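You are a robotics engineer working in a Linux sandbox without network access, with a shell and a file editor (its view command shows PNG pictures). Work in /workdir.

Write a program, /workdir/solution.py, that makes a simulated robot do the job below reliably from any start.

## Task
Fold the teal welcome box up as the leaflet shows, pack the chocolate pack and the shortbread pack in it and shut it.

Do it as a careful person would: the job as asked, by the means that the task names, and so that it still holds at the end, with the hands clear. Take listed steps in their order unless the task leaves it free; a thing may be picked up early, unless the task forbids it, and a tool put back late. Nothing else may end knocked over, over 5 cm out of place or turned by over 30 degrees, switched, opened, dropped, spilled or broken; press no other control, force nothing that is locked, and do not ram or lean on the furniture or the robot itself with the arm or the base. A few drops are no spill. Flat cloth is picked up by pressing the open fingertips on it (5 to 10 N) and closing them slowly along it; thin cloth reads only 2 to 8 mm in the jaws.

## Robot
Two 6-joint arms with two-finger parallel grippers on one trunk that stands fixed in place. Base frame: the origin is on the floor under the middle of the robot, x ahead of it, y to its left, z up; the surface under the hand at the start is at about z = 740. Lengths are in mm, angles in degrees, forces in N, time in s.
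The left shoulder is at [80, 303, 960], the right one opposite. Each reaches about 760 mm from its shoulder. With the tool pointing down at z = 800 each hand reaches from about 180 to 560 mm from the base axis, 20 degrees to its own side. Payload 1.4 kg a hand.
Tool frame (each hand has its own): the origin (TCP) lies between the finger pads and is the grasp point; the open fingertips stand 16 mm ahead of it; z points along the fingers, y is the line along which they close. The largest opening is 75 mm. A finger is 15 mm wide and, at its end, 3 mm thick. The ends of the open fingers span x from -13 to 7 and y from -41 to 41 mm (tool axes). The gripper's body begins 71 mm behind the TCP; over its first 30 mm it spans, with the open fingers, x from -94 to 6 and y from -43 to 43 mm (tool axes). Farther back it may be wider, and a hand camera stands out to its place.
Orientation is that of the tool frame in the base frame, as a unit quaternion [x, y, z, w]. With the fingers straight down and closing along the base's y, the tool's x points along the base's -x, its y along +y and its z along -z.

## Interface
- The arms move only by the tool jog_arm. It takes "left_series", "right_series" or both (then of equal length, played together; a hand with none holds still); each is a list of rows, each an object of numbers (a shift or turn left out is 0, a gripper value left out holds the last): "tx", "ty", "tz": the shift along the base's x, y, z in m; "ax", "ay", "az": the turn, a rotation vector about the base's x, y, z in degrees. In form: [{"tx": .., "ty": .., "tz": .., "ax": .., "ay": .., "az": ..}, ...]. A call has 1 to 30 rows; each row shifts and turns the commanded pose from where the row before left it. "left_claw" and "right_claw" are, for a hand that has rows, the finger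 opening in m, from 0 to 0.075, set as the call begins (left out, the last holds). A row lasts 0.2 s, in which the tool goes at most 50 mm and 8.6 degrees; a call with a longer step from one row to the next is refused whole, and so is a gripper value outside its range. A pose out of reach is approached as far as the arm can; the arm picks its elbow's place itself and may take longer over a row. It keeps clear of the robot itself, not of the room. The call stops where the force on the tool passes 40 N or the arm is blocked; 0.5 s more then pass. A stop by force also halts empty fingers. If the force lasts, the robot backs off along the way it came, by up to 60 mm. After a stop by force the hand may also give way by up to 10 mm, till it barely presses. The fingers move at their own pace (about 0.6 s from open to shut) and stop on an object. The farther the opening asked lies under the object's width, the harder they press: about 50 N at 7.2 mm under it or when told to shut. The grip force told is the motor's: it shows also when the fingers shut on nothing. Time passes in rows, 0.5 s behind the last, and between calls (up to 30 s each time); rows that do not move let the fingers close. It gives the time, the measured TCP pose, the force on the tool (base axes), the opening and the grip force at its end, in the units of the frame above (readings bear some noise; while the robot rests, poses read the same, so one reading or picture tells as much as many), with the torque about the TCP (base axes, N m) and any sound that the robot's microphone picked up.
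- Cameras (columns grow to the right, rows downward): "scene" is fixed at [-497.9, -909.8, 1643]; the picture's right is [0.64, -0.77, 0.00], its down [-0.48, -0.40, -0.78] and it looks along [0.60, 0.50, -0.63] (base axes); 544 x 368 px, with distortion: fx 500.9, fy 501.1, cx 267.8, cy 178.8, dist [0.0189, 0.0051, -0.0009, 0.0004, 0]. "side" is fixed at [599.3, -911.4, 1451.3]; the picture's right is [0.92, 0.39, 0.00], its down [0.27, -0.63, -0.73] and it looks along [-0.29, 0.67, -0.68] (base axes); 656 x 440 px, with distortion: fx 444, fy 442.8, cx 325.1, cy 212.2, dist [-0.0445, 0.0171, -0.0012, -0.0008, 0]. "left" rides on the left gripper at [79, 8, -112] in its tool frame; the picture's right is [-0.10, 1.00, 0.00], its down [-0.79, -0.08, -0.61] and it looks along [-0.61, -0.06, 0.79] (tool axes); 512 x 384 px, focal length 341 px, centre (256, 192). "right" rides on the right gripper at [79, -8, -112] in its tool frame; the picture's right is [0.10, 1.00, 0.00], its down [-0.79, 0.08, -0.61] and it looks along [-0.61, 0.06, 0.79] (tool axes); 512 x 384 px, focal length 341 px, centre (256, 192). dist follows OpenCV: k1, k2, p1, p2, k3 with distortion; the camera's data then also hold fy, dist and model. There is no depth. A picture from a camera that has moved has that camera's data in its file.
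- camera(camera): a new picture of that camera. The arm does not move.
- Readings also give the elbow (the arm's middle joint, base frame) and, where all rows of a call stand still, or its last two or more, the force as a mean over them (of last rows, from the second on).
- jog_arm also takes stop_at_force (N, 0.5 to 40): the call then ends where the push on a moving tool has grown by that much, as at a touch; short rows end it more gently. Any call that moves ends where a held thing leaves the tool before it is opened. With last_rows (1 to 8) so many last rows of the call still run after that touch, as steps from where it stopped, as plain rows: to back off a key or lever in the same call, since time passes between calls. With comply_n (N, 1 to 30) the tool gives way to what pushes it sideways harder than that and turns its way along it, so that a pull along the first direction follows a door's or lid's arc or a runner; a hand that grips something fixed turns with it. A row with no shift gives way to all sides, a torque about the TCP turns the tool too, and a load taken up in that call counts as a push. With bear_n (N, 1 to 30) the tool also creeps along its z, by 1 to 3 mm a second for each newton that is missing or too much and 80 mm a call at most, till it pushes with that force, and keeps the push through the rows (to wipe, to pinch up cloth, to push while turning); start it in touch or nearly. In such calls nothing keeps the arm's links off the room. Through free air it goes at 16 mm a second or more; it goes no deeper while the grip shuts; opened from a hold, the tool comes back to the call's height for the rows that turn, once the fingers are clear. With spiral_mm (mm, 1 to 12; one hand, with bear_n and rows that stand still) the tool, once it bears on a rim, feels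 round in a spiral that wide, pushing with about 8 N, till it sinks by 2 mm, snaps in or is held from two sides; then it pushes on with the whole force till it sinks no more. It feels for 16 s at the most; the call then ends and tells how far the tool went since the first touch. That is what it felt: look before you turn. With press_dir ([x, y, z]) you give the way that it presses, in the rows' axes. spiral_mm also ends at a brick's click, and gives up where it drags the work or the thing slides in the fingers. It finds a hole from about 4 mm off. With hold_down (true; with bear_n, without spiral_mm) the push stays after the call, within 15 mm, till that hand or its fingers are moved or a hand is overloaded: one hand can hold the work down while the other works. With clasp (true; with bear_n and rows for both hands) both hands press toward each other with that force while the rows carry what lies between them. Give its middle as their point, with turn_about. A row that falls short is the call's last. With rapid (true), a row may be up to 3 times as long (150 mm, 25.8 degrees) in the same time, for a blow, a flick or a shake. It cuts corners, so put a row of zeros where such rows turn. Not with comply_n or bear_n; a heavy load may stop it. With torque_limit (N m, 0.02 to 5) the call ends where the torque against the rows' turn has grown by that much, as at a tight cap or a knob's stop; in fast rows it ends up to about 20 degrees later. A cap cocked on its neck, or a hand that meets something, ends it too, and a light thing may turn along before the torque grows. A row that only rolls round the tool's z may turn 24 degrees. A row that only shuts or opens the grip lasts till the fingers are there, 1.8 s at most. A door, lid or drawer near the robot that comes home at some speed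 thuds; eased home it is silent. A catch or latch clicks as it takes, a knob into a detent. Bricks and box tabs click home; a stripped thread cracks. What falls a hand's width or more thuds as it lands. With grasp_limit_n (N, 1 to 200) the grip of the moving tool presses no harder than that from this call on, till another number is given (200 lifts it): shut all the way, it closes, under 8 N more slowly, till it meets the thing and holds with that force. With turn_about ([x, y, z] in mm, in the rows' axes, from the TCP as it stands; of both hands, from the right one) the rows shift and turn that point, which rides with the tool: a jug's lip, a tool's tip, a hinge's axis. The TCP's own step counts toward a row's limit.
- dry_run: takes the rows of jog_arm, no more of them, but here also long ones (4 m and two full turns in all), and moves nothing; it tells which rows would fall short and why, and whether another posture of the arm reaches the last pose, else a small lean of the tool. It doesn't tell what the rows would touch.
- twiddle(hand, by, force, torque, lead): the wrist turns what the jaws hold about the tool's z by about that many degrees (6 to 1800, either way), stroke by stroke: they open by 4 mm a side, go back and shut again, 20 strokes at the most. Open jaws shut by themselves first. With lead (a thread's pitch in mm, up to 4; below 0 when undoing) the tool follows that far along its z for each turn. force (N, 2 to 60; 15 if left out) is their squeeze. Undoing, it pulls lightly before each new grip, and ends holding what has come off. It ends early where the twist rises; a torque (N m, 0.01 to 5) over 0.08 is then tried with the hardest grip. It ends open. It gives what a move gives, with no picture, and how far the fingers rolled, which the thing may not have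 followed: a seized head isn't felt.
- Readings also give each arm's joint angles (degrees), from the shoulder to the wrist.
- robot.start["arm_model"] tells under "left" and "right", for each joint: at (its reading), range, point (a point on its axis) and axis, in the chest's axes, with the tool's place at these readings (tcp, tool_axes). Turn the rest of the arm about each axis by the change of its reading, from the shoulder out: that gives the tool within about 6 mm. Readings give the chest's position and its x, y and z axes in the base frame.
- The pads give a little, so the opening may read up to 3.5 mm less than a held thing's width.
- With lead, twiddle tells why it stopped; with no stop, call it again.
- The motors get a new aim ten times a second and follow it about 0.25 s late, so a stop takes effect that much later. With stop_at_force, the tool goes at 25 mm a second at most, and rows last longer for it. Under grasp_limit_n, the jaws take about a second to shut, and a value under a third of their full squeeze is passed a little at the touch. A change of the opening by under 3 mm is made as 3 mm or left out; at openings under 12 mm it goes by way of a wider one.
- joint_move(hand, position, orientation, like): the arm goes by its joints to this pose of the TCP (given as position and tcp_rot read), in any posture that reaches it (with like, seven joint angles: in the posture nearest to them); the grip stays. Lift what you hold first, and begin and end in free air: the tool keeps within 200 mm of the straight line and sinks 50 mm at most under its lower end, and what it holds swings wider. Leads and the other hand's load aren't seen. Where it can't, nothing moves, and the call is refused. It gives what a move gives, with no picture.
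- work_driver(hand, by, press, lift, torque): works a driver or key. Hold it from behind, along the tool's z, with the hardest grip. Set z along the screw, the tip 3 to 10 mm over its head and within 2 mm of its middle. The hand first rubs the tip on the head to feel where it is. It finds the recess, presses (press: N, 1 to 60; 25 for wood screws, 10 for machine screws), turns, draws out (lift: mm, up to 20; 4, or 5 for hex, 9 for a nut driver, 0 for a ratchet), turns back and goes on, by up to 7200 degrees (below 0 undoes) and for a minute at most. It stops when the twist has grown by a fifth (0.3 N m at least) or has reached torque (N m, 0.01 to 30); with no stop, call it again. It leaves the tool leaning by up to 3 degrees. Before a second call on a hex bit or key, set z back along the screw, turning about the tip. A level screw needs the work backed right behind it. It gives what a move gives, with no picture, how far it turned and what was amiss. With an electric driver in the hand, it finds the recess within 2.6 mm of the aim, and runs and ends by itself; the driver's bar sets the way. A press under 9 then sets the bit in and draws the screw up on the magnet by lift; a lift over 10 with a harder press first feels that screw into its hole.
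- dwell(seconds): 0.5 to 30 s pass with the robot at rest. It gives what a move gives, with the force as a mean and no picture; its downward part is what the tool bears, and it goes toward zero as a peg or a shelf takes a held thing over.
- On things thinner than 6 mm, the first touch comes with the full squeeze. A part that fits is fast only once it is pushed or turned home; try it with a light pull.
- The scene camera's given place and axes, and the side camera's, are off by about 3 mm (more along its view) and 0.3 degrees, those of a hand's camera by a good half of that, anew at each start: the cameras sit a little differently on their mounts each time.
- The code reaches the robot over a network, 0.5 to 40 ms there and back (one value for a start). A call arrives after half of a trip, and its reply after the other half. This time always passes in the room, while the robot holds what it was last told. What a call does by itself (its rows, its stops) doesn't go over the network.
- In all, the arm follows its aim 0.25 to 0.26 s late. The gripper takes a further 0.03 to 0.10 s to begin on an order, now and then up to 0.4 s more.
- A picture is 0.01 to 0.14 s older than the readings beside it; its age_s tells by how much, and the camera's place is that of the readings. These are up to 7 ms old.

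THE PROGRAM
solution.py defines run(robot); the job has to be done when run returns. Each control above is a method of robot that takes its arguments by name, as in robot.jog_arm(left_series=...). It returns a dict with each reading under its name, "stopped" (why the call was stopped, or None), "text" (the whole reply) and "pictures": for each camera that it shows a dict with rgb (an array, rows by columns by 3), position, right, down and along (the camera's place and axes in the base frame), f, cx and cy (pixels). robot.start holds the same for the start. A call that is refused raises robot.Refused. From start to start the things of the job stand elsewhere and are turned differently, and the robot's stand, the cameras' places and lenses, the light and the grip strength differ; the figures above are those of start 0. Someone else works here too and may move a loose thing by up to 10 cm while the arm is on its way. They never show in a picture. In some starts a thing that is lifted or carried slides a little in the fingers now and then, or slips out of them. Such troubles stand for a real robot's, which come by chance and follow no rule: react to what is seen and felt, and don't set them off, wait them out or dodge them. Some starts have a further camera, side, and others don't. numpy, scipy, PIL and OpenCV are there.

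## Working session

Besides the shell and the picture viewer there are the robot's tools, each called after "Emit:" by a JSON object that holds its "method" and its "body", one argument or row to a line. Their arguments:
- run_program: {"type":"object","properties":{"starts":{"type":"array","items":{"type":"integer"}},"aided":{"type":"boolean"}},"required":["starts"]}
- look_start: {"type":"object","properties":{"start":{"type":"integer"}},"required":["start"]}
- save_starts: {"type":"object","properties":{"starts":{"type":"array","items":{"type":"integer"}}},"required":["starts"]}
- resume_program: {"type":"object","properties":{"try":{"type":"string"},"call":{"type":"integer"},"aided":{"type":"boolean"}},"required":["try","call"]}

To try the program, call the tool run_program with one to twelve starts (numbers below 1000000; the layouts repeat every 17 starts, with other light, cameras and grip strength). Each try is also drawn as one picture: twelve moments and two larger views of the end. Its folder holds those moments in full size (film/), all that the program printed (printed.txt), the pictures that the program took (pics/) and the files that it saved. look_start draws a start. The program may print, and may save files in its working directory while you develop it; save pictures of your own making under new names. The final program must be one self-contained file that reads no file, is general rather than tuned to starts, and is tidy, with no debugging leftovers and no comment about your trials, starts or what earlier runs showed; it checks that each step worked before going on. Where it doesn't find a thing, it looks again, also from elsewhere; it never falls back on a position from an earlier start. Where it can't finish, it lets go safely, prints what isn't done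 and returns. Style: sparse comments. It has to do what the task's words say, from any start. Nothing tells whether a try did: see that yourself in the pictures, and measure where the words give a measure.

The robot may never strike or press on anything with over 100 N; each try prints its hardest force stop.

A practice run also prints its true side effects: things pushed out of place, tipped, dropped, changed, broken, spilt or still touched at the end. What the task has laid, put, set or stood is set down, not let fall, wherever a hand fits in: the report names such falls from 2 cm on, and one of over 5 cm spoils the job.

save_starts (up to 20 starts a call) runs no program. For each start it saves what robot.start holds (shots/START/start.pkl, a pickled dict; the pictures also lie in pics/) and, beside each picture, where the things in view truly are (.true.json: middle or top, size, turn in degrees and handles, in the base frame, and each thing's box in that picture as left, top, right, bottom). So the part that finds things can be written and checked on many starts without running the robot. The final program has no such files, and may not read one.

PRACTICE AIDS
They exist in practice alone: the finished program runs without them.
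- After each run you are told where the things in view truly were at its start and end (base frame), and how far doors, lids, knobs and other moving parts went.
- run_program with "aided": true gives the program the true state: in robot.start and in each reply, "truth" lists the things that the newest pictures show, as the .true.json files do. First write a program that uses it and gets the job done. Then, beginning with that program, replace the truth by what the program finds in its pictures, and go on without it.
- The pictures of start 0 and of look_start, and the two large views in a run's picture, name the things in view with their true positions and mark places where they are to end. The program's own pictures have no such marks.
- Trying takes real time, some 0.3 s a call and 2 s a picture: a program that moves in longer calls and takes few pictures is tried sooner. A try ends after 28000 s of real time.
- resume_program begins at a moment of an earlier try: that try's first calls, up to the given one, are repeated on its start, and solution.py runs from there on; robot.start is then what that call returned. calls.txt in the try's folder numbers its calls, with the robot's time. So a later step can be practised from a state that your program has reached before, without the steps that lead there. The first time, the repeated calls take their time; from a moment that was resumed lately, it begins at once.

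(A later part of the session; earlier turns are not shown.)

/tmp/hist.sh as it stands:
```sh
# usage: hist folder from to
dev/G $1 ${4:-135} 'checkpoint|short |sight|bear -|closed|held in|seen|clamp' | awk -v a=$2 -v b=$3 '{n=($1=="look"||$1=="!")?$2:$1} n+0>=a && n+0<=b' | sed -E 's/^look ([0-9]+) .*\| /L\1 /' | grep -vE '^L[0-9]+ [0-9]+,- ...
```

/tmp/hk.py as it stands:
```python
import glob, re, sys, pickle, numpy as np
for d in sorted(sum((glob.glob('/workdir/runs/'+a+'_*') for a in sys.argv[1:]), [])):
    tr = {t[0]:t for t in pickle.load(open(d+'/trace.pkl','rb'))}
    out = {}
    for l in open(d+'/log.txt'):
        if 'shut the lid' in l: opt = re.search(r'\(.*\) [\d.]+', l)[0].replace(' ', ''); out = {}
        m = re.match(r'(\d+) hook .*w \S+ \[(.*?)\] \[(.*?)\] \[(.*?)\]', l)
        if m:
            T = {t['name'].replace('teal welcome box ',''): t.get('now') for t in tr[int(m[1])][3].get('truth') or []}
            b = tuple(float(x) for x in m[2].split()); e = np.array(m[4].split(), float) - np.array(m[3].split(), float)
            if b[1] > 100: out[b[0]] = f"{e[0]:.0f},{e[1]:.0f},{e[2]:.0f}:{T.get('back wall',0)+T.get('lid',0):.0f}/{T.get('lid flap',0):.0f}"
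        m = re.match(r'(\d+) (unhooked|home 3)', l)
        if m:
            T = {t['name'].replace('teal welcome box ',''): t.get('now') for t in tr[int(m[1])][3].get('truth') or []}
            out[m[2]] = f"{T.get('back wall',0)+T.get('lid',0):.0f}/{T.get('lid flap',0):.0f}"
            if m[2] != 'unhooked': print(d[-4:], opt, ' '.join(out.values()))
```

```bash
cd /workdir; for d in runs/096_*; do echo "== $d"; grep -E "TROUBLE|LOOP|END|^cpu|Error|withdraw" $d/log.txt | cut -c1-170; done
```

```text
== runs/096_start3401
394 TROUBLE  stopped in row 2 (left hand): the force on the tool passed its limit at 40 N (the readings are from after the stop) T 432,-38 y-179 
853 TROUBLE  stopped in row 1 (right hand): the arm was blocked (hand on something outside) T 401,5 y175 z745 t2 wing-=128
897 TROUBLE  stopped in row 1 (right hand): the arm was blocked (hand on something outside) T 399,8 y175 z746 t3 wing-=128
947 TROUBLE  stopped in row 1 (right hand): the arm was blocked (hand on something outside) T 404,3 y174 z747 t4 wing-=130
cpu 221 calls 1240 time 2359.8
== runs/096_start3402
cpu 199 calls 1055 time 2085.1
== runs/096_start3405
576 TROUBLE  stopped in row 6 (left hand): the held thing left the tool T 484,-34 y-180 side+=36
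1250 TROUBLE  the chocolate pack was missed T 400,8 y179 
cpu 250 calls 1369 time 2655.3
== runs/096_start3407
51 TROUBLE  the chocolate pack was missed T 308,-10 y-153 
443 TROUBLE  stopped in row 2 (right hand): the held thing left the tool T 362,-32 y-177 side-=19
473 TROUBLE  stopped in row 2 (right hand): the held thing left the tool T 362,-32 y-177 side-=24
1192 TROUBLE  stopped in row 1 (left hand): the held thing left the tool T 400,11 y179 
cpu 220 calls 1335 time 2490.6
== runs/096_start3408
LOOP back
END 
cpu 394 calls 1761 time 3725.1
== runs/096_start3410
cpu 196 calls 972 time 2021.8
== runs/096_start3411
cpu 189 calls 981 time 1998.4
== runs/096_start3412
cpu 186 calls 1003 time 2015.2
== runs/096_start3413
1032 TROUBLE  the flap does not go in T 396,10 y-169 bear+=81 bear-=80 lid=78 wing+=91 wing-=95
1137 TROUBLE  the flap is not to be seen T 396,2 y-179 
1233 TROUBLE  the flap is not to be seen T 397,4 y-179 
1356 TROUBLE  the front was missed T 430,-37 y-170 front=16
LOOP front
END 
cpu 475 calls 1645 time 3459.2
== runs/096_start3414
331 TROUBLE  stopped in row 1 (right hand): the force on the tool passed its limit at 40 N (the readings are from after the stop) T 437,-28 y178 side+=17
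cpu 186 calls 1032 time 2097.6
== runs/096_start3415
1315 TROUBLE  stopped in row 6 (left hand): the held thing left the tool T 393,9 y179 
1316 withdraw  stopped (left hand): the held thing left the tool T 393,9 y179 
1342 TROUBLE  stopped in row 6 (left hand): the held thing left the tool T 393,9 y179 
cpu 224 calls 1470 time 2633.9
== runs/096_start3416
cpu 196 calls 982 time 2032.2
```

```bash
cd /workdir; bash /tmp/hist.sh 096_start3413 960 1260 210 | cut -c1-200 | head -120
```

```text
960 hook tip [-17.2 -75.5 49.8] w 0.0 [152. 153.] [ 6.8 -33.4 100. ] [ 2.4 -59.8 128.8] 397,11 y-170 
961 hook tip [-17.3 -75.6 49.8] w 0.0 [152. 134.] [ 6.8 -43.3 96.1] [ 0.4 -64.8 119.1] 397,11 y-170 
962 hook tip [-17.1 -75.5 49.9] w 0.0 [152. 134.] [ 6.8 -43.3 96.1] [ 0.3 -64.5 119.8] 397,10 y-170 
963 hook tip [-17.2 -75.5 49.9] w 0.0 [152. 134.] [ 6.8 -43.3 96.1] [ 0.6 -64.2 120.7] 397,10 y-170 
964 hook tip [-17.2 -75.5 49.9] w 0.0 [152. 134.] [ 6.8 -43.3 96.1] [ 0.9 -64.6 120.9] 397,10 y-170 
965 hook tip [-17.2 -75.5 49.9] w 0.0 [152. 114.] [ 6.8 -53.8 95.5] [ 0.4 -67. 111.2] 397,10 y-170 
966 hook tip [-17.1 -75.4 49.9] w 0.0 [152. 114.] [ 6.8 -53.8 95.5] [ 1.6 -67.4 113. ] 397,10 y-170 
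967 hook tip [-17.1 -75.4 49.9] w 0.0 [152. 114.] [ 6.8 -53.8 95.5] [ 2.6 -67.4 113.3] 397,10 y-170 
968 hook tip [-17. -75.4 49.9] w 0.0 [152. 114.] [ 6.8 -53.8 95.5] [ 3.4 -67.5 113.1] 397,10 y-170 
969 hook tip [-17.1 -75.4 49.8] w 0.0 [158. 112.] [ 6.8 -58.7 82.7] [ 4.1 -68.8 104.1] 397,10 y-170 
970 hook tip [-17.1 -75.4 49.8] w 0.0 [158. 112.] [ 6.8 -58.7 82.7] [ 3.9 -68.3 104.4] 397,10 y-170 
971 hook tip [-17. -75.4 49.8] w 0.0 [158. 112.] [ 6.8 -58.7 82.7] [ 3.7 -68.4 105.5] 397,10 y-170 
972 hook tip [-17. -75.3 49.8] w 0.0 [158. 112.] [ 6.8 -58.7 82.7] [ 4.9 -68.8 105.7] 397,10 y-170 
973 hook tip [-17.1 -75.4 49.8] w 0.0 [163. 110.] [ 6.8 -62. 71.6] [ 4.5 -70.4 98.1] 397,10 y-170 
974 hook tip [-17. -75.4 49.8] w 0.0 [163. 110.] [ 6.8 -62. 71.6] [ 4.4 -70.3 97.9] 397,10 y-170 
975 hook tip [-17. -75.4 49.8] w 0.0 [163. 110.] [ 6.8 -62. 71.6] [ 4.3 -70.4 97.8] 397,10 y-170 
976 hook tip [-17. -75.4 49.8] w 0.0 [163. 110.] [ 6.8 -62. 71.6] [ 4.3 -70.6 97.8] 397,10 y-170 
977 hook tip [-17. -75.4 49.8] w 0.0 [169. 108.] [ 6.8 -64.5 57.6] [ 0.7 -71.6 90.5] 397,10 y-170 flap=59
978 hook tip [-17. -75.3 49.8] w 0.0 [169. 108.] [ 6.8 -64.5 57.6] [ -1.2 -71.3 90.1] 397,10 y-170 
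979 hook tip [-17. -75.3 49.8] w 0.0 [169. 108.] [ 6.8 -64.5 57.6] [ -1.3 -71.4 90.1] 397,10 y-170 
980 hook tip [-17. -75.3 49.8] w 0.0 [169. 108.] [ 6.8 -64.5 57.6] [ -1.3 -71.5 90.1] 397,10 y-170 
982 hook tip [-16.9 -75.2 49.8] w 0.0 [152. 157.] [ 6.8 -31.8 100.9] [ -5.4 -50.8 128.2] 397,10 y-170 lid=134 wing+=147 wing-=154
983 hook tip [-16.9 -75.1 49.8] w 0.0 [152. 157.] [ 6.8 -31.8 100.9] [ -4.3 -50.1 130.6] 397,10 y-170 
984 hook tip [-16.9 -75. 49.8] w 0.0 [152. 157.] [ 6.8 -31.8 100.9] [ -2.4 -48.7 132.3] 397,10 y-170 
985 hook tip [-16.8 -75.1 49.8] w 0.0 [152. 157.] [ 6.8 -31.8 100.9] [ -2. -47.2 132.7] 397,10 y-170 
986 hook tip [-16.8 -75.1 49.8] w 0.0 [152. 140.] [ 6.8 -39.8 97. ] [ -3. -52.3 123.4] 397,10 y-170 
987 hook tip [-16.8 -75.1 49.7] w 0.0 [152. 140.] [ 6.8 -39.8 97. ] [ -3. -52.4 123.1] 397,10 y-170 
988 hook tip [-16.7 -74.8 49.6] w 0.0 [152. 140.] [ 6.8 -39.8 97. ] [ -3. -52.4 123. ] 397,10 y-170 
989 hook tip [-16.7 -74.8 49.6] w 0.0 [152. 140.] [ 6.8 -39.8 97. ] [ -3. -52.3 123. ] 397,10 y-170 
990 hook tip [-16.7 -74.8 49.6] w 0.0 [152. 124.] [ 6.8 -48.5 95.4] [ -2.2 -55.5 116.4] 397,10 y-170 
991 hook tip [-16.7 -74.8 49.6] w 0.0 [152. 124.] [ 6.8 -48.5 95.4] [ -1.5 -54.6 115.8] 397,10 y-170 
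992 hook tip [-16.7 -74.7 49.6] w 0.0 [152. 124.] [ 6.8 -48.5 95.4] [ -1.4 -54.6 115.8] 397,10 y-170 
993 hook tip [-16.6 -74.7 49.6] w 0.0 [152. 124.] [ 6.8 -48.5 95.4] [ -1.3 -54.6 115.8] 397,10 y-170 
994 hook tip [-16.7 -74.7 49.6] w 0.0 [158. 122.] [ 6.8 -53.7 82.9] [ -2.6 -57.6 108.3] 397,10 y-170 
995 hook tip [-16.6 -74.7 49.6] w 0.0 [158. 122.] [ 6.8 -53.7 82.9] [ -1.9 -58.5 108.1] 397,10 y-170 
996 hook tip [-16.6 -74.7 49.6] w 0.0 [158. 122.] [ 6.8 -53.7 82.9] [ -1.9 -58.7 108.1] 397,10 y-170 
997 hook tip [-16.6 -74.6 49.6] w 0.0 [158. 122.] [ 6.8 -53.7 82.9] [ -2. -58.9 108. ] 397,10 y-170 
998 hook tip [-16.6 -74.6 49.5] w 0.0 [163. 120.] [ 6.8 -57.3 72. ] [ -7.4 -59.7 102.2] 397,10 y-170 
999 hook tip [-16.5 -74.6 49.5] w 0.0 [169. 118.] [ 6.8 -60.1 58.3] [-14.9 -62.3 95.4] 397,10 y-170 
1000 hook tip [-16.5 -74.6 49.5] w 0.0 [169. 118.] [ 6.8 -60.1 58.3] [-15. -62.4 95.2] 397,10 y-170 lid=133
1001 hook tip [-16.5 -74.5 49.5] w 0.0 [169. 118.] [ 6.8 -60.1 58.3] [-14.9 -62.7 95.2] 397,10 y-170 
1002 hook tip [-16.5 -74.5 49.5] w 0.0 [169. 118.] [ 6.8 -60.1 58.3] [-14.9 -63. 95.1] 397,10 y-170 
1004 hook tip [-16.4 -74.4 49.6] w 0.0 [152. 160.] [ 6.8 -30.4 102. ] [ -6.2 -49.6 130.6] 397,10 y-170 flap=57
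1005 hook tip [-16.5 -74.4 49.5] w 0.0 [152. 160.] [ 6.8 -30.4 102. ] [ -5.3 -48.8 131.5] 397,10 y-170 lid=134
1006 hook tip [-16.4 -74.3 49.5] w 0.0 [152. 160.] [ 6.8 -30.4 102. ] [ -3.3 -45.9 134.1] 397,10 y-170 
1007 hook tip [-16.3 -74.3 49.6] w 0.0 [152. 160.] [ 6.8 -30.4 102. ] [ -2.6 -44.4 134.6] 397,10 y-170 wing+=145 wing-=152
1008 hook tip [-16.3 -74.3 49.5] w 0.0 [152. 147.] [ 6.8 -36.4 98.4] [ -4.2 -48.3 126.8] 397,10 y-170 
1009 hook tip [-16.3 -74.3 49.5] w 0.0 [152. 147.] [ 6.8 -36.4 98.4] [ -4.5 -48. 126.4] 397,10 y-170 
1010 hook tip [-16.3 -74.4 49.7] w 0.0 [152. 147.] [ 6.8 -36.4 98.4] [ -4.5 -48. 126.4] 397,10 y-170 
1011 hook tip [-16.3 -74.4 49.7] w 0.0 [152. 147.] [ 6.8 -36.4 98.4] [ -4.5 -48. 126.4] 397,10 y-170 
1012 hook tip [-16.3 -74.4 49.7] w 0.0 [152. 134.] [ 6.8 -43.1 96.1] [ -2.5 -51.6 120.7] 397,10 y-170 
1013 hook tip [-16.2 -74.4 49.8] w 0.0 [152. 134.] [ 6.8 -43.1 96.1] [ -0.6 -50.9 119.8] 397,10 y-170 
1014 hook tip [-16.2 -74.4 49.8] w 0.0 [152. 134.] [ 6.8 -43.1 96.1] [ -0.5 -50.8 119.8] 397,10 y-170 
1015 hook tip [-16.2 -74.3 49.8] w 0.0 [152. 134.] [ 6.8 -43.1 96.1] [ -0.3 -51.1 119.7] 397,10 y-170 
1016 hook tip [-16.3 -74.3 49.7] w 0.0 [158. 132.] [ 6.8 -48.8 83.9] [ -2. -54.7 112.3] 397,10 y-170 
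1017 hook tip [-16.3 -74.3 49.7] w 0.0 [158. 132.] [ 6.8 -48.8 83.9] [ -1.8 -55.1 111.7] 397,10 y-170 wing+=147
1018 hook tip [-16.2 -74.3 49.7] w 0.0 [158. 132.] [ 6.8 -48.8 83.9] [ -1.6 -55.5 111.6] 397,10 y-170 
1019 hook tip [-16.2 -74.3 49.7] w 0.0 [158. 132.] [ 6.8 -48.8 83.9] [ -1.6 -55.8 111.5] 397,10 y-170 wing-=154
1020 hook tip [-16.3 -74.3 49.7] w 0.0 [163. 130.] [ 6.8 -52.7 73.2] [ -3.4 -58. 105.6] 397,10 y-170 
1021 hook tip [-16.2 -74.2 49.7] w 0.0 [163. 130.] [ 6.8 -52.7 73.2] [ -3.3 -58.2 105.2] 397,10 y-170 
1022 hook tip [-16.2 -74.2 49.7] w 0.0 [163. 130.] [ 6.8 -52.7 73.2] [ -3.4 -58.5 105.2] 397,10 y-170 
1023 hook tip [-16.2 -74.2 49.7] w 0.0 [163. 130.] [ 6.8 -52.7 73.2] [ -3.5 -58.8 105.1] 397,10 y-170 
1024 hook tip [-16.2 -74.2 49.7] w 0.0 [169. 128.] [ 6.8 -55.8 59.7] [-16.7 -60.9 98.8] 397,10 y-170 
1025 hook tip [-16.2 -74.2 49.7] w 0.0 [169. 128.] [ 6.8 -55.8 59.7] [-14.9 -61.4 98.4] 397,10 y-170 
1026 hook tip [-16.2 -74.1 49.7] w 0.0 [169. 128.] [ 6.8 -55.8 59.7] [-14.6 -61.6 98.1] 397,10 y-170 
1027 hook tip [-16.1 -74.1 49.7] w 0.0 [169. 128.] [ 6.8 -55.8 59.7] [-14.4 -62. 98. ] 397,10 y-170 
1032 TROUBLE the flap does not go in 396,10 y-169 bear+=81 bear-=80 lid=78 wing+=91 wing-=95
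1038 review [ 35. 82. 47. 106. 8. 54. 21.] [91. 84. 96.] 396,10 y-169 back=20
1040 review [ 87. 167. 133. 270. 62. 113. 82.] [89.6 86.8 99. ] 396,10 y-169 
L1042 396,9 y-169 bear-=78 back=11 lid=64 flap=55
1048 review [ 61. 60. 53. 115. -70. 5. -19. 7. 32.] [13.2 58.9 54.8] 396,9 y-169 
1050 review [178. 145. 187. 236. -80. -40. 14. 42. 72.] [14.9 57.3 58.6] 396,9 y-169 
1052 review [235. 202. 294. 351. -66. -61. -12. 22. 75.] [12.2 61.3 45. ] 396,9 y-169 
1058 open the lid again ('flap', 'right', 1, -30, 0, 20, 0.15) None 1 396,9 y-169 
1062 shut tip [ -5. 157.2 176.5] w 2.2 51.3 396,9 y-169 back=9 lid=66
1063 stage 1 tip [ -6.6 269.2 103.1] w 2.2 400,7 y-170 back=-0 lid=30
1065 stage 2 tip [ -4.8 189.2 169.5] w 2.2 394,13 y-169 back=12 lid=50 flap=51
1069 review [ 31. 14. 135. 221. 222. -7. 104. 103. 103.] [13.1 48.4 51.3] 394,13 y-169 
1071 review [ 50. 60. 271. 397. 364. 152. 107. 229. 205.] [10.9 51.5 45. ] 394,13 y-169 
1073 review [ 18. 53. 422. 545. 513. 301. 180. 336. 313.] [11.5 50.2 45. ] 394,13 y-169 
1081 lay the lid down (0, 10) (-1, 30, 0) 0.41 394,13 y-169 
1085 shut tip [ -4.8 -76. 28.7] w 9.2 26.7 395,9 y-170 
L1095 394,10 y-170 top=84 inner=95 back=2 lid=7
1095 move the box ('side-', 'left', -1, 30, 0, 25, 0.15) None 0.82 394,10 y-170 
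1099 shut tip [-92.9 3.5 30.1] w 2.2 50.7 395,10 y-170 
1100 stage 1 tip [-93.4 23.4 29.9] w 2.2 398,5 y-179 
1104 take hold of the flap ('flap', (49.91), 'right', 1, -30, 25, (-4.41)) (-1, 0, 0) 0.09 398,5 y-179 
1107 shut tip [ 4.4 -79.3 24.6] w 9.0 27.4 398,4 y-179 
1113 shut tip [ 18.6 292.1 48.8] w 2.2 50.7 398,4 y-179 lid=10 flap=45
1114 stage 1 tip [ 20.4 218.2 176.4] w 2.2 397,-9 y-178 z744 t2 lid=41 flap=-7
1115 stage 2 tip [ 21.4 73.2 221.3] w 2.2 396,-11 y-179 z747 t3 bear+=88 top=81 inner=100 lid=34
1117 stage 3 tip [ 22.6 217.5 181.4] w 2.2 396,-10 y-179 bear+=85 back=70 lid=23
1118 stage 4 tip [ 19.4 214.2 143.8] w 2.2 397,-10 y-178 bear+=81 lid=52 flap=93
1120 stage 5 tip [ 21.7 215.7 166.1] w 2.2 397,-11 y-179 lid=41 flap=52
L1127 396,2 y-179 top=78 lid=26 flap=48
1147 review [132. 168. 168. 173. 105. 66. 138.] [88.7 84. 96. ] 396,2 y-179 back=19
1149 review [182. 329. 324. 345. 143. 108. 182.] [90.2 84. 96. ] 396,2 y-179 
1151 review [285. 422. 417. 505. 173. 156. 265.] [90.1 84. 96. ] 396,2 y-179 
1157 review [ 49. 49. 59. 182. 187. 64. 128. 130. 127.] [16.2 27.9 48. ] 401,19 y179 back=15 lid=29
1159 review [ 29. 28. 187. 335. 317. 188. 221. 208. 206.] [16.6 26.1 46.9] 404,24 y176 lid=26
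1161 review [-29. -23. 95. 483. 461. 290. 118. 96. 301.] [18.5 27.4 47.4] 425,30 y-170 back=17 lid=29
L1163 426,30 y-170 lid=26
1167 move the box ('side+', 'left', 1, 0, 0, 25, 0.0) None 0.53 426,30 y-170 
1171 shut tip [90.6 -4. 26.2] w 2.2 51.5 427,30 y-170 
1172 stage 1 tip [122.6 12.8 26.9] w 2.2 400,8 y-170 
1176 lay the lid down (0, 10) (-1, 45, 0) 0.4 400,8 y-170 
1179 shut tip [ -5.5 -73.8 30.7] w 8.8 26.5 401,3 y-171 inner=103 lid=25
L1189 401,3 y-171 top=75 back=2 lid=6
1189 move the box ('side-', 'left', -1, 30, 0, 25, 0.15) None 0.86 401,3 y-171 
1193 shut tip [-93.5 3.6 31.1] w 2.2 51.0 402,3 y-171 
1194 stage 1 tip [-88.6 13.6 30.7] w 2.0 398,5 y-179 
1200 take hold of the flap ('flap', (47.84), 'right', 1, -45, 0, (-4.39)) (-1, 15, 0) 0.29 398,5 y-179 
1203 shut tip [ -5.1 -76.8 27.3] w 8.8 29.5 398,3 y-179 inner=105
1209 shut tip [ -5.6 297.6 43.4] w 2.2 50.2 400,2 y-179 lid=8 flap=45
1210 stage 1 tip [ -2.9 220.8 175.5] w 2.2 398,-8 y-179 z743 t1 lid=39 flap=-7
1211 stage 2 tip [ -2.2 76.5 220.2] w 2.2 397,-10 y-179 z744 t2 top=72 inner=108 back=69 lid=33
1213 stage 3 tip [ 0.5 221.3 179.3] w 2.2 397,-9 y-179 bear-=84 lid=23
1214 stage 4 tip [ -2.6 222.2 140.1] w 2.2 398,-9 y-179 back=9 lid=44 flap=97
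1216 stage 5 tip [ -2.2 221.7 163.1] w 2.2 398,-9 y-179 bear-=78 lid=37 flap=56
L1223 397,4 y-179 top=64 inner=88 lid=26 flap=52
```

```bash
cd /workdir; grep -nE "^[0-9]+ (shut the lid|open the lid|lay the lid|take hold of the flap|press the inner|bend the wing|turn the wing|roll the|carry)" runs/096_start3408/log.txt | cut -c1-150
```

```text
21:43 carry  shortbread ('left', 1, 0, 0, 1) 1 T 451,-62 y-155 
26:63 carry  chocolate ('left', -1, -10, 0, 0) 0.98 T 451,-62 y-155 
370:612 roll the inner wall in  (28, 55) (14, 'right', 60, 20, 180) 1 T 374,-2 y-160 
400:681 roll the tray over  ('front', 'right', -1, 30, 0, 22, -1.85) None 0.96 T 386,7 y-179 
406:693 take hold of the flap  ('flap', np.float64(0.01), 'right', 1, -45, 0, -4.86) (-1, 0, 0) 0.76 T 387,8 y-179 
425:728 press the inner wall down  (30, 55) None 0.4 T 368,12 y-170 
437:751 turn the wing+  ('wing+', np.float64(-0.0), 'right', -1, 60, 222, -0.53) (-1, 0, 0) 0.68 T 404,19 y-173 
451:782 turn the wing-  ('wing-', np.float64(0.03), 'right', 1, -60, 222, -0.53) (-1, 0, 0) 0.53 T 386,31 y162 
461:803 lay the lid down  (0, 10) (-1, 30, 0) 1 T 385,29 y162 
471:828 bend the wing-  ('wing-', np.float64(64.41), 34, 36, 'right', 1, 12, 240) None 1 T 389,12 y176 
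477:860 bend the wing-  ('wing-', np.float64(76.27), 34, 36, 'right', 1, 12, 240) None 1 T 389,12 y175 
483:891 bend the wing-  ('wing-', np.float64(78.92), 34, 36, 'right', 1, 12, 240) None 1 T 388,14 y174 
489:924 bend the wing+  ('wing+', np.float64(61.39), 34, 24, 'right', -1, -12, 240) None 1 T 388,14 y174 
495:957 bend the wing+  ('wing+', np.float64(83.85), 34, 24, 'right', -1, -12, 240) None 1 T 388,15 y174 
505:999 take hold of the flap  ('flap', np.float64(62.79), 'right', 1, -30, 25, np.float64(-4.2)) (-1, 0, 0) 0.75 T 390,13 y-179 
528:1041 press the inner wall down  (30, 55) None 0.4 T 373,11 y-169 
543:1070 carry  chocolate ('left', -1, -10, 0, 1) 0.42 T 387,8 y-180 
551:1096 carry  shortbread ('left', -1, 0, 0, 1) 0.33 T 387,8 y-180 
565:1137 shut the lid  (1, -30, 12) (-20, -15, 60, 270) 0.23 T 386,8 y-171 
594:1192 open the lid again  ('flap', 'right', 1, -60, 0, 20, 0.3) None 0.37 T 391,6 y-172 
607:1210 lay the lid down  (0, 10) (-1, 45, 0) 0.49 T 396,5 y-172 
616:1233 take hold of the flap  ('flap', np.float64(61.33), 'right', 1, -45, -25, np.float64(-4.14)) (-1, 0, 0) 0.22 T 392,10 y-179 
635:1267 press the inner wall down  (30, 55) None 0.21 T 367,8 y-165 
650:1299 shut the lid  (1, -30, 12) (-20, -30, 60, 270) 0.41 T 386,7 y-169 
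675:1346 lay the lid down  (0, 10) (-1, 0, 0) 0.23 T 385,6 y-169 
685:1371 take hold of the flap  ('flap', np.float64(56.53), 'right', 1, -30, 25, np.float64(-4.3)) (-1, 0, 0) 0.22 T 387,6 y-178 
703:1405 press the inner wall down  (30, 55) None 0.21 T 371,13 y-168 
717:1435 shut the lid  (1, -30, 12) (-20, -15, 60, 270) 0.23 T 383,9 y-170 
743:1484 lay the lid down  (0, 10) (-1, 0, 0) 0.24 T 383,9 y-170 
752:1507 take hold of the flap  ('flap', np.float64(59.87), 'right', 1, -30, 25, np.float64(-4.24)) (-1, 0, 0) 0.25 T 387,5 y-178 
771:1543 press the inner wall down  (30, 55) None 0.29 T 368,9 y-169 
787:1577 shut the lid  (1, -30, 12) (-20, -15, 60, 270) 0.41 T 382,6 y-170 
812:1623 lay the lid down  (0, 10) (-1, 0, 0) 0.24 T 383,6 y-170 
823:1650 take hold of the flap  ('flap', np.float64(53.86), 'right', 1, -30, 25, np.float64(-4.34)) (-1, 0, 0) 0.26 T 388,8 y-178 
837:1677 lay the lid down  (0, 10) (-1, 45, 0) 0.5 T 385,9 y-179 
856:1725 bend the wing-  ('wing-', np.float64(80.78), 34, 36, 'right', 1, 12, 240) None 1 T 366,4 y179 
```

```bash
cd /workdir; bash /tmp/hist.sh 096_start3413 840 960 210 | cut -c1-200 | head -60; echo; grep -E "^look 9[0-9][0-9]" runs/096_start3413/log.txt | cut -c1-200
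```

```text
L845 399,16 y180 back=19
847 press the inner wall down (30, 55) None 0.21 399,16 y180 
852 down 8 tip [ 63.9 -79. 14.9] w 33.7 0.1 [ 1.2 0.1 11.7] heard: click, click 399,16 y180 
854 down 20 tip [ 64.3 -76.3 12.3] w 33.7 0.0 [-4. 3.9 21.6] heard: click, click 399,16 y180 top=84 inner=96 back=17
856 down 30 tip [ 68.3 -77.3 6.9] w 33.5 0.1 [-1.5 4.8 29.2] heard: click, click 399,16 y180 top=89 inner=92
859 off tip [ 59.2 -74.7 132.6] w 45.7 399,16 y180 
873 carry chocolate ('left', -1, -10, 0, 1) 0.43 399,16 y180 
878 took tip [ -83.9 -316.6 6.4] w 49.7 25.9 399,16 y180 
887 carried tip [-34. 2.6 9.6] w 49.7 26.2 0.2 399,16 y180 
895 carry shortbread ('left', -1, 0, 0, 1) 0.38 399,16 y180 
900 took tip [ 56.1 -292.4 4.4] w 51.1 19.6 399,16 y180 
908 carried tip [39.2 0.5 7.2] w 51.1 19.4 -0.2 399,16 y180 
913 move the box ('side-', 'left', -1, 30, 0, 25, 0.15) None 0.85 399,16 y180 
916 shut tip [-94.8 4.4 32.2] w 2.0 50.5 403,15 y180 
917 stage 1 tip [-87.2 -5. 32.7] w 2.0 395,10 y-171 
940 shut the lid (1, -30, 12) (-20, -30, 60, 270) 0.41 395,9 y-171 
950 pinned tip [-17. -75.4 50.4] w 0.0 [-22.1 -74.3 47.7] 395,9 y-171 
956 narrow tip [ 6.6 -56.5 126.7] w 64.1 397,11 y-170 bear-=128 lid=100 wing+=140 wing-=146
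957 hook tip [-17. -75.5 49.9] w 0.0 [152. 153.] [ 6.8 -33.4 100. ] [ 7.3 -62.5 128.8] 397,11 y-170 bear+=135 lid=125 wing+=147 wing-=154
958 hook tip [-17.2 -75.5 49.8] w 0.0 [152. 153.] [ 6.8 -33.4 100. ] [ 3. -60.1 127.4] 397,11 y-170 lid=128 wing+=152 wing-=157
959 hook tip [-17.3 -75.6 49.8] w 0.0 [152. 153.] [ 6.8 -33.4 100. ] [ 2.1 -59.5 127.7] 397,11 y-170 
960 hook tip [-17.2 -75.5 49.8] w 0.0 [152. 153.] [ 6.8 -33.4 100. ] [ 2.4 -59.8 128.8] 397,11 y-170 

look 921 left 0.75 [398.5   9.5] 189.1 err fear--9 bear++3 bear-+3 top+6 back+12 lid-16 flap+100 wing-+4 | T 395,9 y-171 
look 923 left 0.66 [398.5   9.5] 189.1 err fear--9 bear++3 bear-+3 top+6 back+12 lid-16 flap+100 wing-+4 | T 395,9 y-171 
look 925 left 0.7 [398.5   9.5] 189.1 err fear--9 bear++3 bear-+3 top+6 back+12 lid-16 flap+100 wing-+4 | T 395,9 y-171 
look 927 left 0.68 [398.5   9.5] 189.1 err fear--9 bear++3 bear-+3 top+6 back+12 lid-16 flap+100 wing-+4 | T 395,9 y-171 
look 928 scene 0.68 [398.5   9.5] 189.1 err fear--9 bear++3 bear-+3 top+6 back+12 lid-16 flap+100 wing-+4 | T 395,9 y-171 
look 930 left 0.74 [398.6   7. ] 188.8 err fear+-15 fear--9 bear++5 bear-+4 front-3 top+6 back+13 lid-16 flap+119 wing-+5 | T 395,9 y-171 
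look 933 right 0.72 [396.9   8.4] 189.0 err fear+-15 fear--9 bear++3 bear-+4 front-4 top+6 back+13 lid-16 flap+117 | T 395,9 y-171 
look 935 right 0.88 [397.3   8.6] 188.8 err fear+-5 fear--11 bear++3 bear-+4 top+6 back+9 lid-16 flap+117 | T 395,9 y-171 
look 938 left 0.77 [396.8   9.1] 189.0 err fear+-5 fear--11 bear-+4 top+6 back+9 lid-16 flap+117 | T 395,9 y-171 
look 940 left 0.82 [399.1   8.6] 188.8 err fear+-5 fear--11 bear++4 bear-+3 top+6 back+11 lid-15 flap+118 wing-+3 | T 395,9 y-171 
```

```bash
cd /workdir; bash /tmp/hist.sh 096_start3408 1125 1192 210 | cut -c1-200 | head -60; bash /tmp/hist.sh 096_start3408 1299 1346 210 | cut -c1-200 | head -60; python3 /tmp/hk.py 096
```

```text
1137 shut the lid (1, -30, 12) (-20, -15, 60, 270) 0.23 386,8 y-171 
1149 pinned tip [ -8.7 -75.9 50.2] w 0.0 [-13.8 -76. 47.5] 386,8 y-171 
1156 narrow tip [ 0.5 -47.4 121.8] w 63.5 386,8 y-171 bear-=87 back=90 lid=59
1157 hook tip [ -9.1 -75.8 50.2] w 0.0 [152. 77.] [ 6.8 -71.1 103.7] [ -2.2 -68.5 101.3] 386,8 y-171 back=84 lid=69 flap=77 wing-=87
1158 hook tip [ -9. -75.7 50.2] w 0.0 [152. 96.] [ 6.8 -63.2 98.2] [ -0.4 -56.1 105. ] 386,8 y-171 lid=66 flap=94
1159 hook tip [ -9. -75.7 50.2] w 0.0 [152. 114.] [ 6.8 -53.8 95.5] [ 3.8 -46.8 97.2] 386,8 y-171 flap=115
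1160 hook tip [ -9. -75.7 50.2] w 0.0 [158. 112.] [ 6.8 -58.7 82.7] [ 6.4 -51.4 80.5] 386,8 y-171 lid=72
1161 hook tip [ -9. -75.7 50.1] w 0.0 [163. 110.] [ 6.8 -62. 71.6] [ 6.8 -54.2 70.1] 386,8 y-171 lid=76
1162 hook tip [ -9. -75.7 50.1] w 0.0 [169. 108.] [ 6.8 -64.5 57.6] [ 7. -57.1 56.2] 386,8 y-171 back=86 lid=81
1163 unhooked tip [ 8.9 -27.7 84.9] w 67.3 386,8 y-171 lid=75 flap=106
1166 home 3 tip [ 6.5 -28. 79.9] w 67.6 [-9.3 -6.8 13.9] 387,7 y-171 lid=78 flap=104
1167 home 5 tip [ 6.4 -27.5 79.5] w 67.6 [-5.3 -2.4 18. ] 388,7 y-171 
1168 home 8 tip [ 6.2 -27.9 76.2] w 67.6 [-5.5 -1.5 18.3] 388,7 y-171 lid=80
1170 free tip [ -2.8 -40.1 215.2] w 64.2 391,6 y-172 lid=44 flap=65
1174 review [152. 152. 151. 142. 124. 14. 21. 109. 69.] [48.5 44.5 58. ] 391,6 y-172 bear+=86 back=48
1176 review [407. 379. 417. 275. 270. 134. 121. 257. 214.] [47.7 44.7 64.2] 391,6 y-172 
1178 review [599. 572. 613. 451. 331. 110. 144. 348. 285.] [49.7 42.8 46.6] 391,6 y-172 
1192 open the lid again ('flap', 'right', 1, -60, 0, 20, 0.3) None 0.37 391,6 y-172 
1299 shut the lid (1, -30, 12) (-20, -30, 60, 270) 0.41 386,7 y-169 
1311 pinned tip [-13.3 -77.2 51.2] w 0.0 [-18.3 -76.1 48.5] 386,7 y-169 
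1318 narrow tip [ -2.8 -45.2 120.6] w 64.5 386,6 y-169 back=14 lid=35
1319 hook tip [-13.1 -76.9 51.1] w 0.0 [152. 75.] [ 6.8 -71.8 104.4] [ 3.3 -51.5 90.5] 386,6 y-169 
1320 hook tip [-13.1 -76.9 51.1] w 0.0 [152. 95.] [ 6.8 -63.7 98.4] [ 5.7 -35.1 91.5] 385,6 y-169 
1321 hook tip [-13.1 -76.9 51.1] w 0.0 [152. 114.] [ 6.8 -53.8 95.5] [ 12.8 -13.3 86.3] 385,6 y-169 
1322 hook tip [-13.1 -76.9 51.1] w 0.0 [158. 112.] [ 6.8 -58.7 82.7] [ 9.3 -26.4 66.1] 385,6 y-169 
1323 hook tip [-13.1 -76.9 51.1] w 0.0 [163. 110.] [ 6.8 -62. 71.6] [ 5.5 -29.4 57.7] 385,6 y-169 
1324 hook tip [-13.1 -76.9 51.1] w 0.0 [169. 108.] [ 6.8 -64.5 57.6] [ 6. -33.2 45.4] 385,6 y-169 
1325 unhooked tip [ 18.6 -14.7 36.8] w 64.5 385,6 y-169 
1328 home 3 tip [ 5.9 -30.5 49.6] w 64.5 [-4. -6.2 1.6] 385,6 y-169 
1329 home 5 tip [ 6.3 -30. 48.3] w 64.5 [-3.9 -6.4 2.5] 385,6 y-169 
1330 home 8 tip [ 9.1 -27.5 39.9] w 64.5 [ 0.6 -1.1 3. ] 385,6 y-169 
1332 free tip [ -8.5 -37.4 220.4] w 64.5 385,6 y-169 
1336 review [ 5. 5. 115. 130. 135. 130. 59. 69. 71.] [15.8 32.6 60. ] 385,6 y-169 
1338 review [ 36. 36. 390. 418. 426. 372. 230. 255. 245.] [15.6 33.5 57. ] 385,6 y-169 
1340 review [ 62. 73. 445. 600. 605. 535. 278. 380. 373.] [14.4 34.4 60. ] 385,6 y-169 
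1346 lay the lid down (0, 10) (-1, 0, 0) 0.23 385,6 y-169 
3401 (1,-30,12)(-20,-30,60,270)0.41 -2,1,3:154/106 -4,3,3:159/104 -2,4,3:164/104 -2,3,1:171/103 182/84 182/84
3402 (1,-30,12)(-20,-30,60,270)0.41 -2,1,4:152/109 -0,1,1:158/108 -1,1,1:163/108 -0,1,1:168/108 180/87 182/86
3405 (1,-30,12)(-20,-30,60,270)0.41 -2,2,2:153/110 0,2,3:157/109 0,2,1:162/109 1,2,-0:169/108 182/84 182/84
3407 (1,-30,12)(-20,-30,60,270)0.41 -2,0,1:154/109 -2,2,3:158/107 -1,3,3:163/107 -1,2,0:170/106 182/84 182/84
3408 (1,-30,12)(-20,-15,60,270)0.23 -3,7,2:150/115 -0,7,-2:157/115 0,8,-2:161/115 0,7,-1:167/115 161/106 164/104
3408 (1,-30,12)(-20,-30,60,270)0.41 6,40,-9:49/0 3,32,-17:49/0 -1,33,-14:49/0 -1,31,-12:49/0 49/0 49/0
3408 (1,-30,12)(-20,-15,60,270)0.23 7,35,-3:46/0 -1,27,-11:46/0 -3,28,-8:46/0 -2,26,-9:46/0 46/0 46/0
3408 (1,-30,12)(-20,-15,60,270)0.41 7,34,-4:42/0 -3,26,-6:42/0 -2,23,-2:42/0 -2,22,-1:42/0 42/0 42/0
3410 (1,-30,12)(-20,-15,60,270)0.41 -2,2,0:152/112 -2,1,2:157/108 -1,1,2:161/108 -1,2,0:168/108 176/105 182/86
3411 (1,-30,12)(-20,-15,60,270)0.41 -2,0,3:153/109 -0,0,1:159/107 0,0,2:163/107 0,1,1:169/107 174/113 182/86
3412 (1,-30,12)(-20,-15,60,270)0.41 -1,1,2:153/111 1,1,2:158/108 1,1,1:162/108 1,1,0:169/108 176/102 182/86
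3414 (1,-30,12)(-20,-30,60,270)0.41 0,1,-2:156/111 0,2,0:159/110 1,3,0:164/110 1,3,-1:170/110 181/86 182/86
3415 (1,-30,12)(-20,-30,60,270)0.41 -1,-1,2:154/109 -2,1,1:160/108 -2,2,0:165/108 -1,2,-2:172/108 182/83 182/83
3416 (1,-30,12)(-20,-15,60,270)0.41 -2,2,4:152/112 -1,0,0:159/111 -0,1,0:163/111 -1,2,1:168/111 166/102 168/96
3416 (1,-30,12)(-20,-30,60,270)0.54 4,19,-8:182/85 -0,16,-7:182/85 -2,15,-4:182/85 0,14,-5:182/85 182/88 182/88
```

```bash
cd /workdir; bash /tmp/hist.sh 096_start3413 560 846 210 | grep -vE "over|down|clamp" | cut -c1-170 | head -70; cat /tmp/ang.py
```

```text
567 shut tip [ -6. -78. 27.7] w 9.0 36.2 402,15 y-180 
569 roll tip [ -5.3 51.9 157.9] w 9.2 [69. -0.6 0.5] 400,-45 y180 z816 t67 bear+=88 bear-=88 top=81 inner=100 back=67
L575 400,16 y179 bear+=82 bear-=82 top=78 back=28 lid=3
575 take hold of the flap ('flap', (0.01), 'right', 1, -45, 0, -4.86) (-1, 0, 0) 0.68 400,16 y179 
579 shut tip [ 6.6 -76.4 27.5] w 8.8 29.3 400,14 y179 inner=102
585 shut tip [ -3.4 271.8 123.9] w 2.0 50.8 401,12 y178 lid=7 flap=17
586 stage 1 tip [ -3.1 214.3 183.9] w 2.0 400,11 y179 bear+=86 flap=0
587 stage 2 tip [ -5. 67.6 222.9] w 2.0 400,11 y179 back=88 lid=10
589 stage 3 tip [ -3. 215.1 185.7] w 2.0 400,10 y179 lid=5
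590 stage 4 tip [ -4.8 217.1 151.6] w 2.2 400,10 y179 back=38 lid=8 flap=108
592 stage 5 tip [ -4.1 218.4 170.6] w 2.0 400,10 y179 flap=66
L599 398,17 y178 bear-=85 top=75 lid=4 flap=63
615 off tip [ 56.9 -74.7 129.6] w 45.7 398,12 y178 
619 move the box ('side+', 'left', 1, 0, 0, 25, 0.0) None 1 398,12 y178 
622 shut tip [93.1 -4.3 26.2] w 2.2 50.6 398,12 y178 
623 stage 1 tip [72.8 1.2 26.8] w 2.2 418,19 y-173 
627 turn the wing+ ('wing+', (-0.01), 'right', -1, 60, 222, -0.53) (-1, 0, 0) 0.76 418,19 y-173 
630 shut tip [ 3.9 -77.6 26.8] w 9.0 28.7 418,20 y-173 inner=93
636 shut tip [ 97.9 180.4 104.8] w 2.2 47.0 419,15 y-172 back=41 lid=-4 wing+=60
637 stage 1 tip [ 77.4 178.1 107.3] w 2.2 418,15 y-173 wing+=108
639 stage 2 tip [ 96.9 178. 107.3] w 2.2 418,14 y-173 top=87 wing+=70
L646 415,18 y-174 top=84 inner=95 back=39 lid=0 wing+=63
654 move the box ('side+', 'left', 1, 0, 0, 25, 0.0) None 1 415,18 y-174 
658 shut tip [91.8 -4.3 28.3] w 2.2 51.1 417,18 y-174 
659 stage 1 tip [101.6 -55.1 28.4] w 2.2 397,30 y162 
663 turn the wing- ('wing-', (-0.01), 'right', 1, -60, 222, -0.53) (-1, 0, 0) 0.72 397,30 y162 
666 shut tip [ 4.6 -78.6 26.8] w 9.0 29.0 397,29 y162 inner=97
672 shut tip [-97.3 183.3 103.7] w 2.2 51.1 395,26 y162 lid=-4 wing-=60
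673 stage 1 tip [-77.2 181.9 105.7] w 2.2 395,25 y162 wing-=108
675 stage 2 tip [-96. 182.3 104.7] w 2.2 395,25 y162 wing-=70
L682 395,27 y162 top=80 inner=99 lid=-0 wing-=63
688 shut tip [ -5. -75.9 28.7] w 9.0 26.2 393,22 y162 inner=101
L698 394,25 y161 bear+=78 bear-=78 top=77 back=2
698 move the box ('side+', 'left', 1, 0, 0, 25, 0.0) None 1 394,25 y161 
702 shut tip [92. -3.2 27.1] w 2.2 50.9 396,23 y161 
703 stage 1 tip [83.9 27.3 27.3] w 2.2 399,12 y175 
709 bend the wing- ('wing-', (61.64), 34, 36, 'right', 1, 12, 222) None 1 399,12 y175 
L741 399,13 y174 wing-=91
741 bend the wing+ ('wing+', (63.05), 34, 30, 'right', -1, -12, 240) None 0.99 399,13 y174 
L773 399,14 y174 back=4 wing+=84
773 bend the wing+ ('wing+', (83.83), 34, 30, 'right', -1, -12, 240) None 0.95 399,14 y174 
L805 399,14 y174 wing+=91
805 move the box ('side+', 'left', 1, 0, 0, 25, 0.0) None 1 399,14 y174 
809 shut tip [92.4 -4.3 27.5] w 2.2 51.1 398,14 y174 
810 stage 1 tip [90.5 5.1 27.9] w 2.2 400,13 y180 
814 take hold of the flap ('flap', (62.16), 'right', 1, -45, 0, (-4.16)) (-1, 0, 0) 0.75 400,14 y-180 
817 shut tip [ 5.2 -78.1 26. ] w 8.8 26.5 400,15 y-180 inner=103
823 shut tip [ -4.8 294.8 34.5] w 2.2 51.5 401,13 y-180 flap=60
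824 stage 1 tip [ -1.2 232.9 167.8] w 2.2 400,6 y-180 z744 t2 lid=31 flap=-3
825 stage 2 tip [ -2.5 86.4 222.5] w 2.2 400,5 y-179 z744 t2 bear+=88 top=74 inner=106 lid=26 flap=-5
827 stage 3 tip [ -0.9 230. 171. ] w 2.2 400,5 y-180 bear+=84 lid=19 flap=-4
828 stage 4 tip [ -3.5 229.7 137.5] w 2.2 401,5 y-180 back=17 lid=30 flap=100
830 stage 5 tip [ -2.8 229.8 156.7] w 2.2 401,5 y-179 bear+=79 lid=32 flap=56
L837 399,16 y180 top=72 lid=18
L845 399,16 y180 back=19
import pickle, sys, numpy as np
tr = {t[0]:t for t in pickle.load(open('/workdir/runs/'+sys.argv[1]+'/trace.pkl','rb'))}
S = {'right side': 's+', 'left side': 's-', 'right back ear': 'be+', 'left back ear': 'be-', 'front wall': 'f', 'wall top': 't', 'back wall': 'b', 'lid': 'l', 'lid flap': 'fl', 'right lid wing': 'w+', 'left lid wing': 'w-'}
h = sys.argv[4]
for n in range(int(sys.argv[2]), int(sys.argv[3])+1):
    r = tr[n][3]; T = {t['name'].replace('teal welcome box ',''): t for t in r.get('truth') or []}
    cmd = tr[n][4][h][0][0]
    print(n, tr[n][1][:4], ' '.join(f"{v}={T[k]['now']:.0f}" for k, v in S.items() if k in T), 'F', np.round(r.get(h+'_wrist_force', 0)), 'w', r.get(h+'_width'), 'g', r.get(h+'_grip_force'), 'lead', np.round(cmd - r.get(h+'_position', cmd)), (r.get('stopped') or '')[:50])
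```

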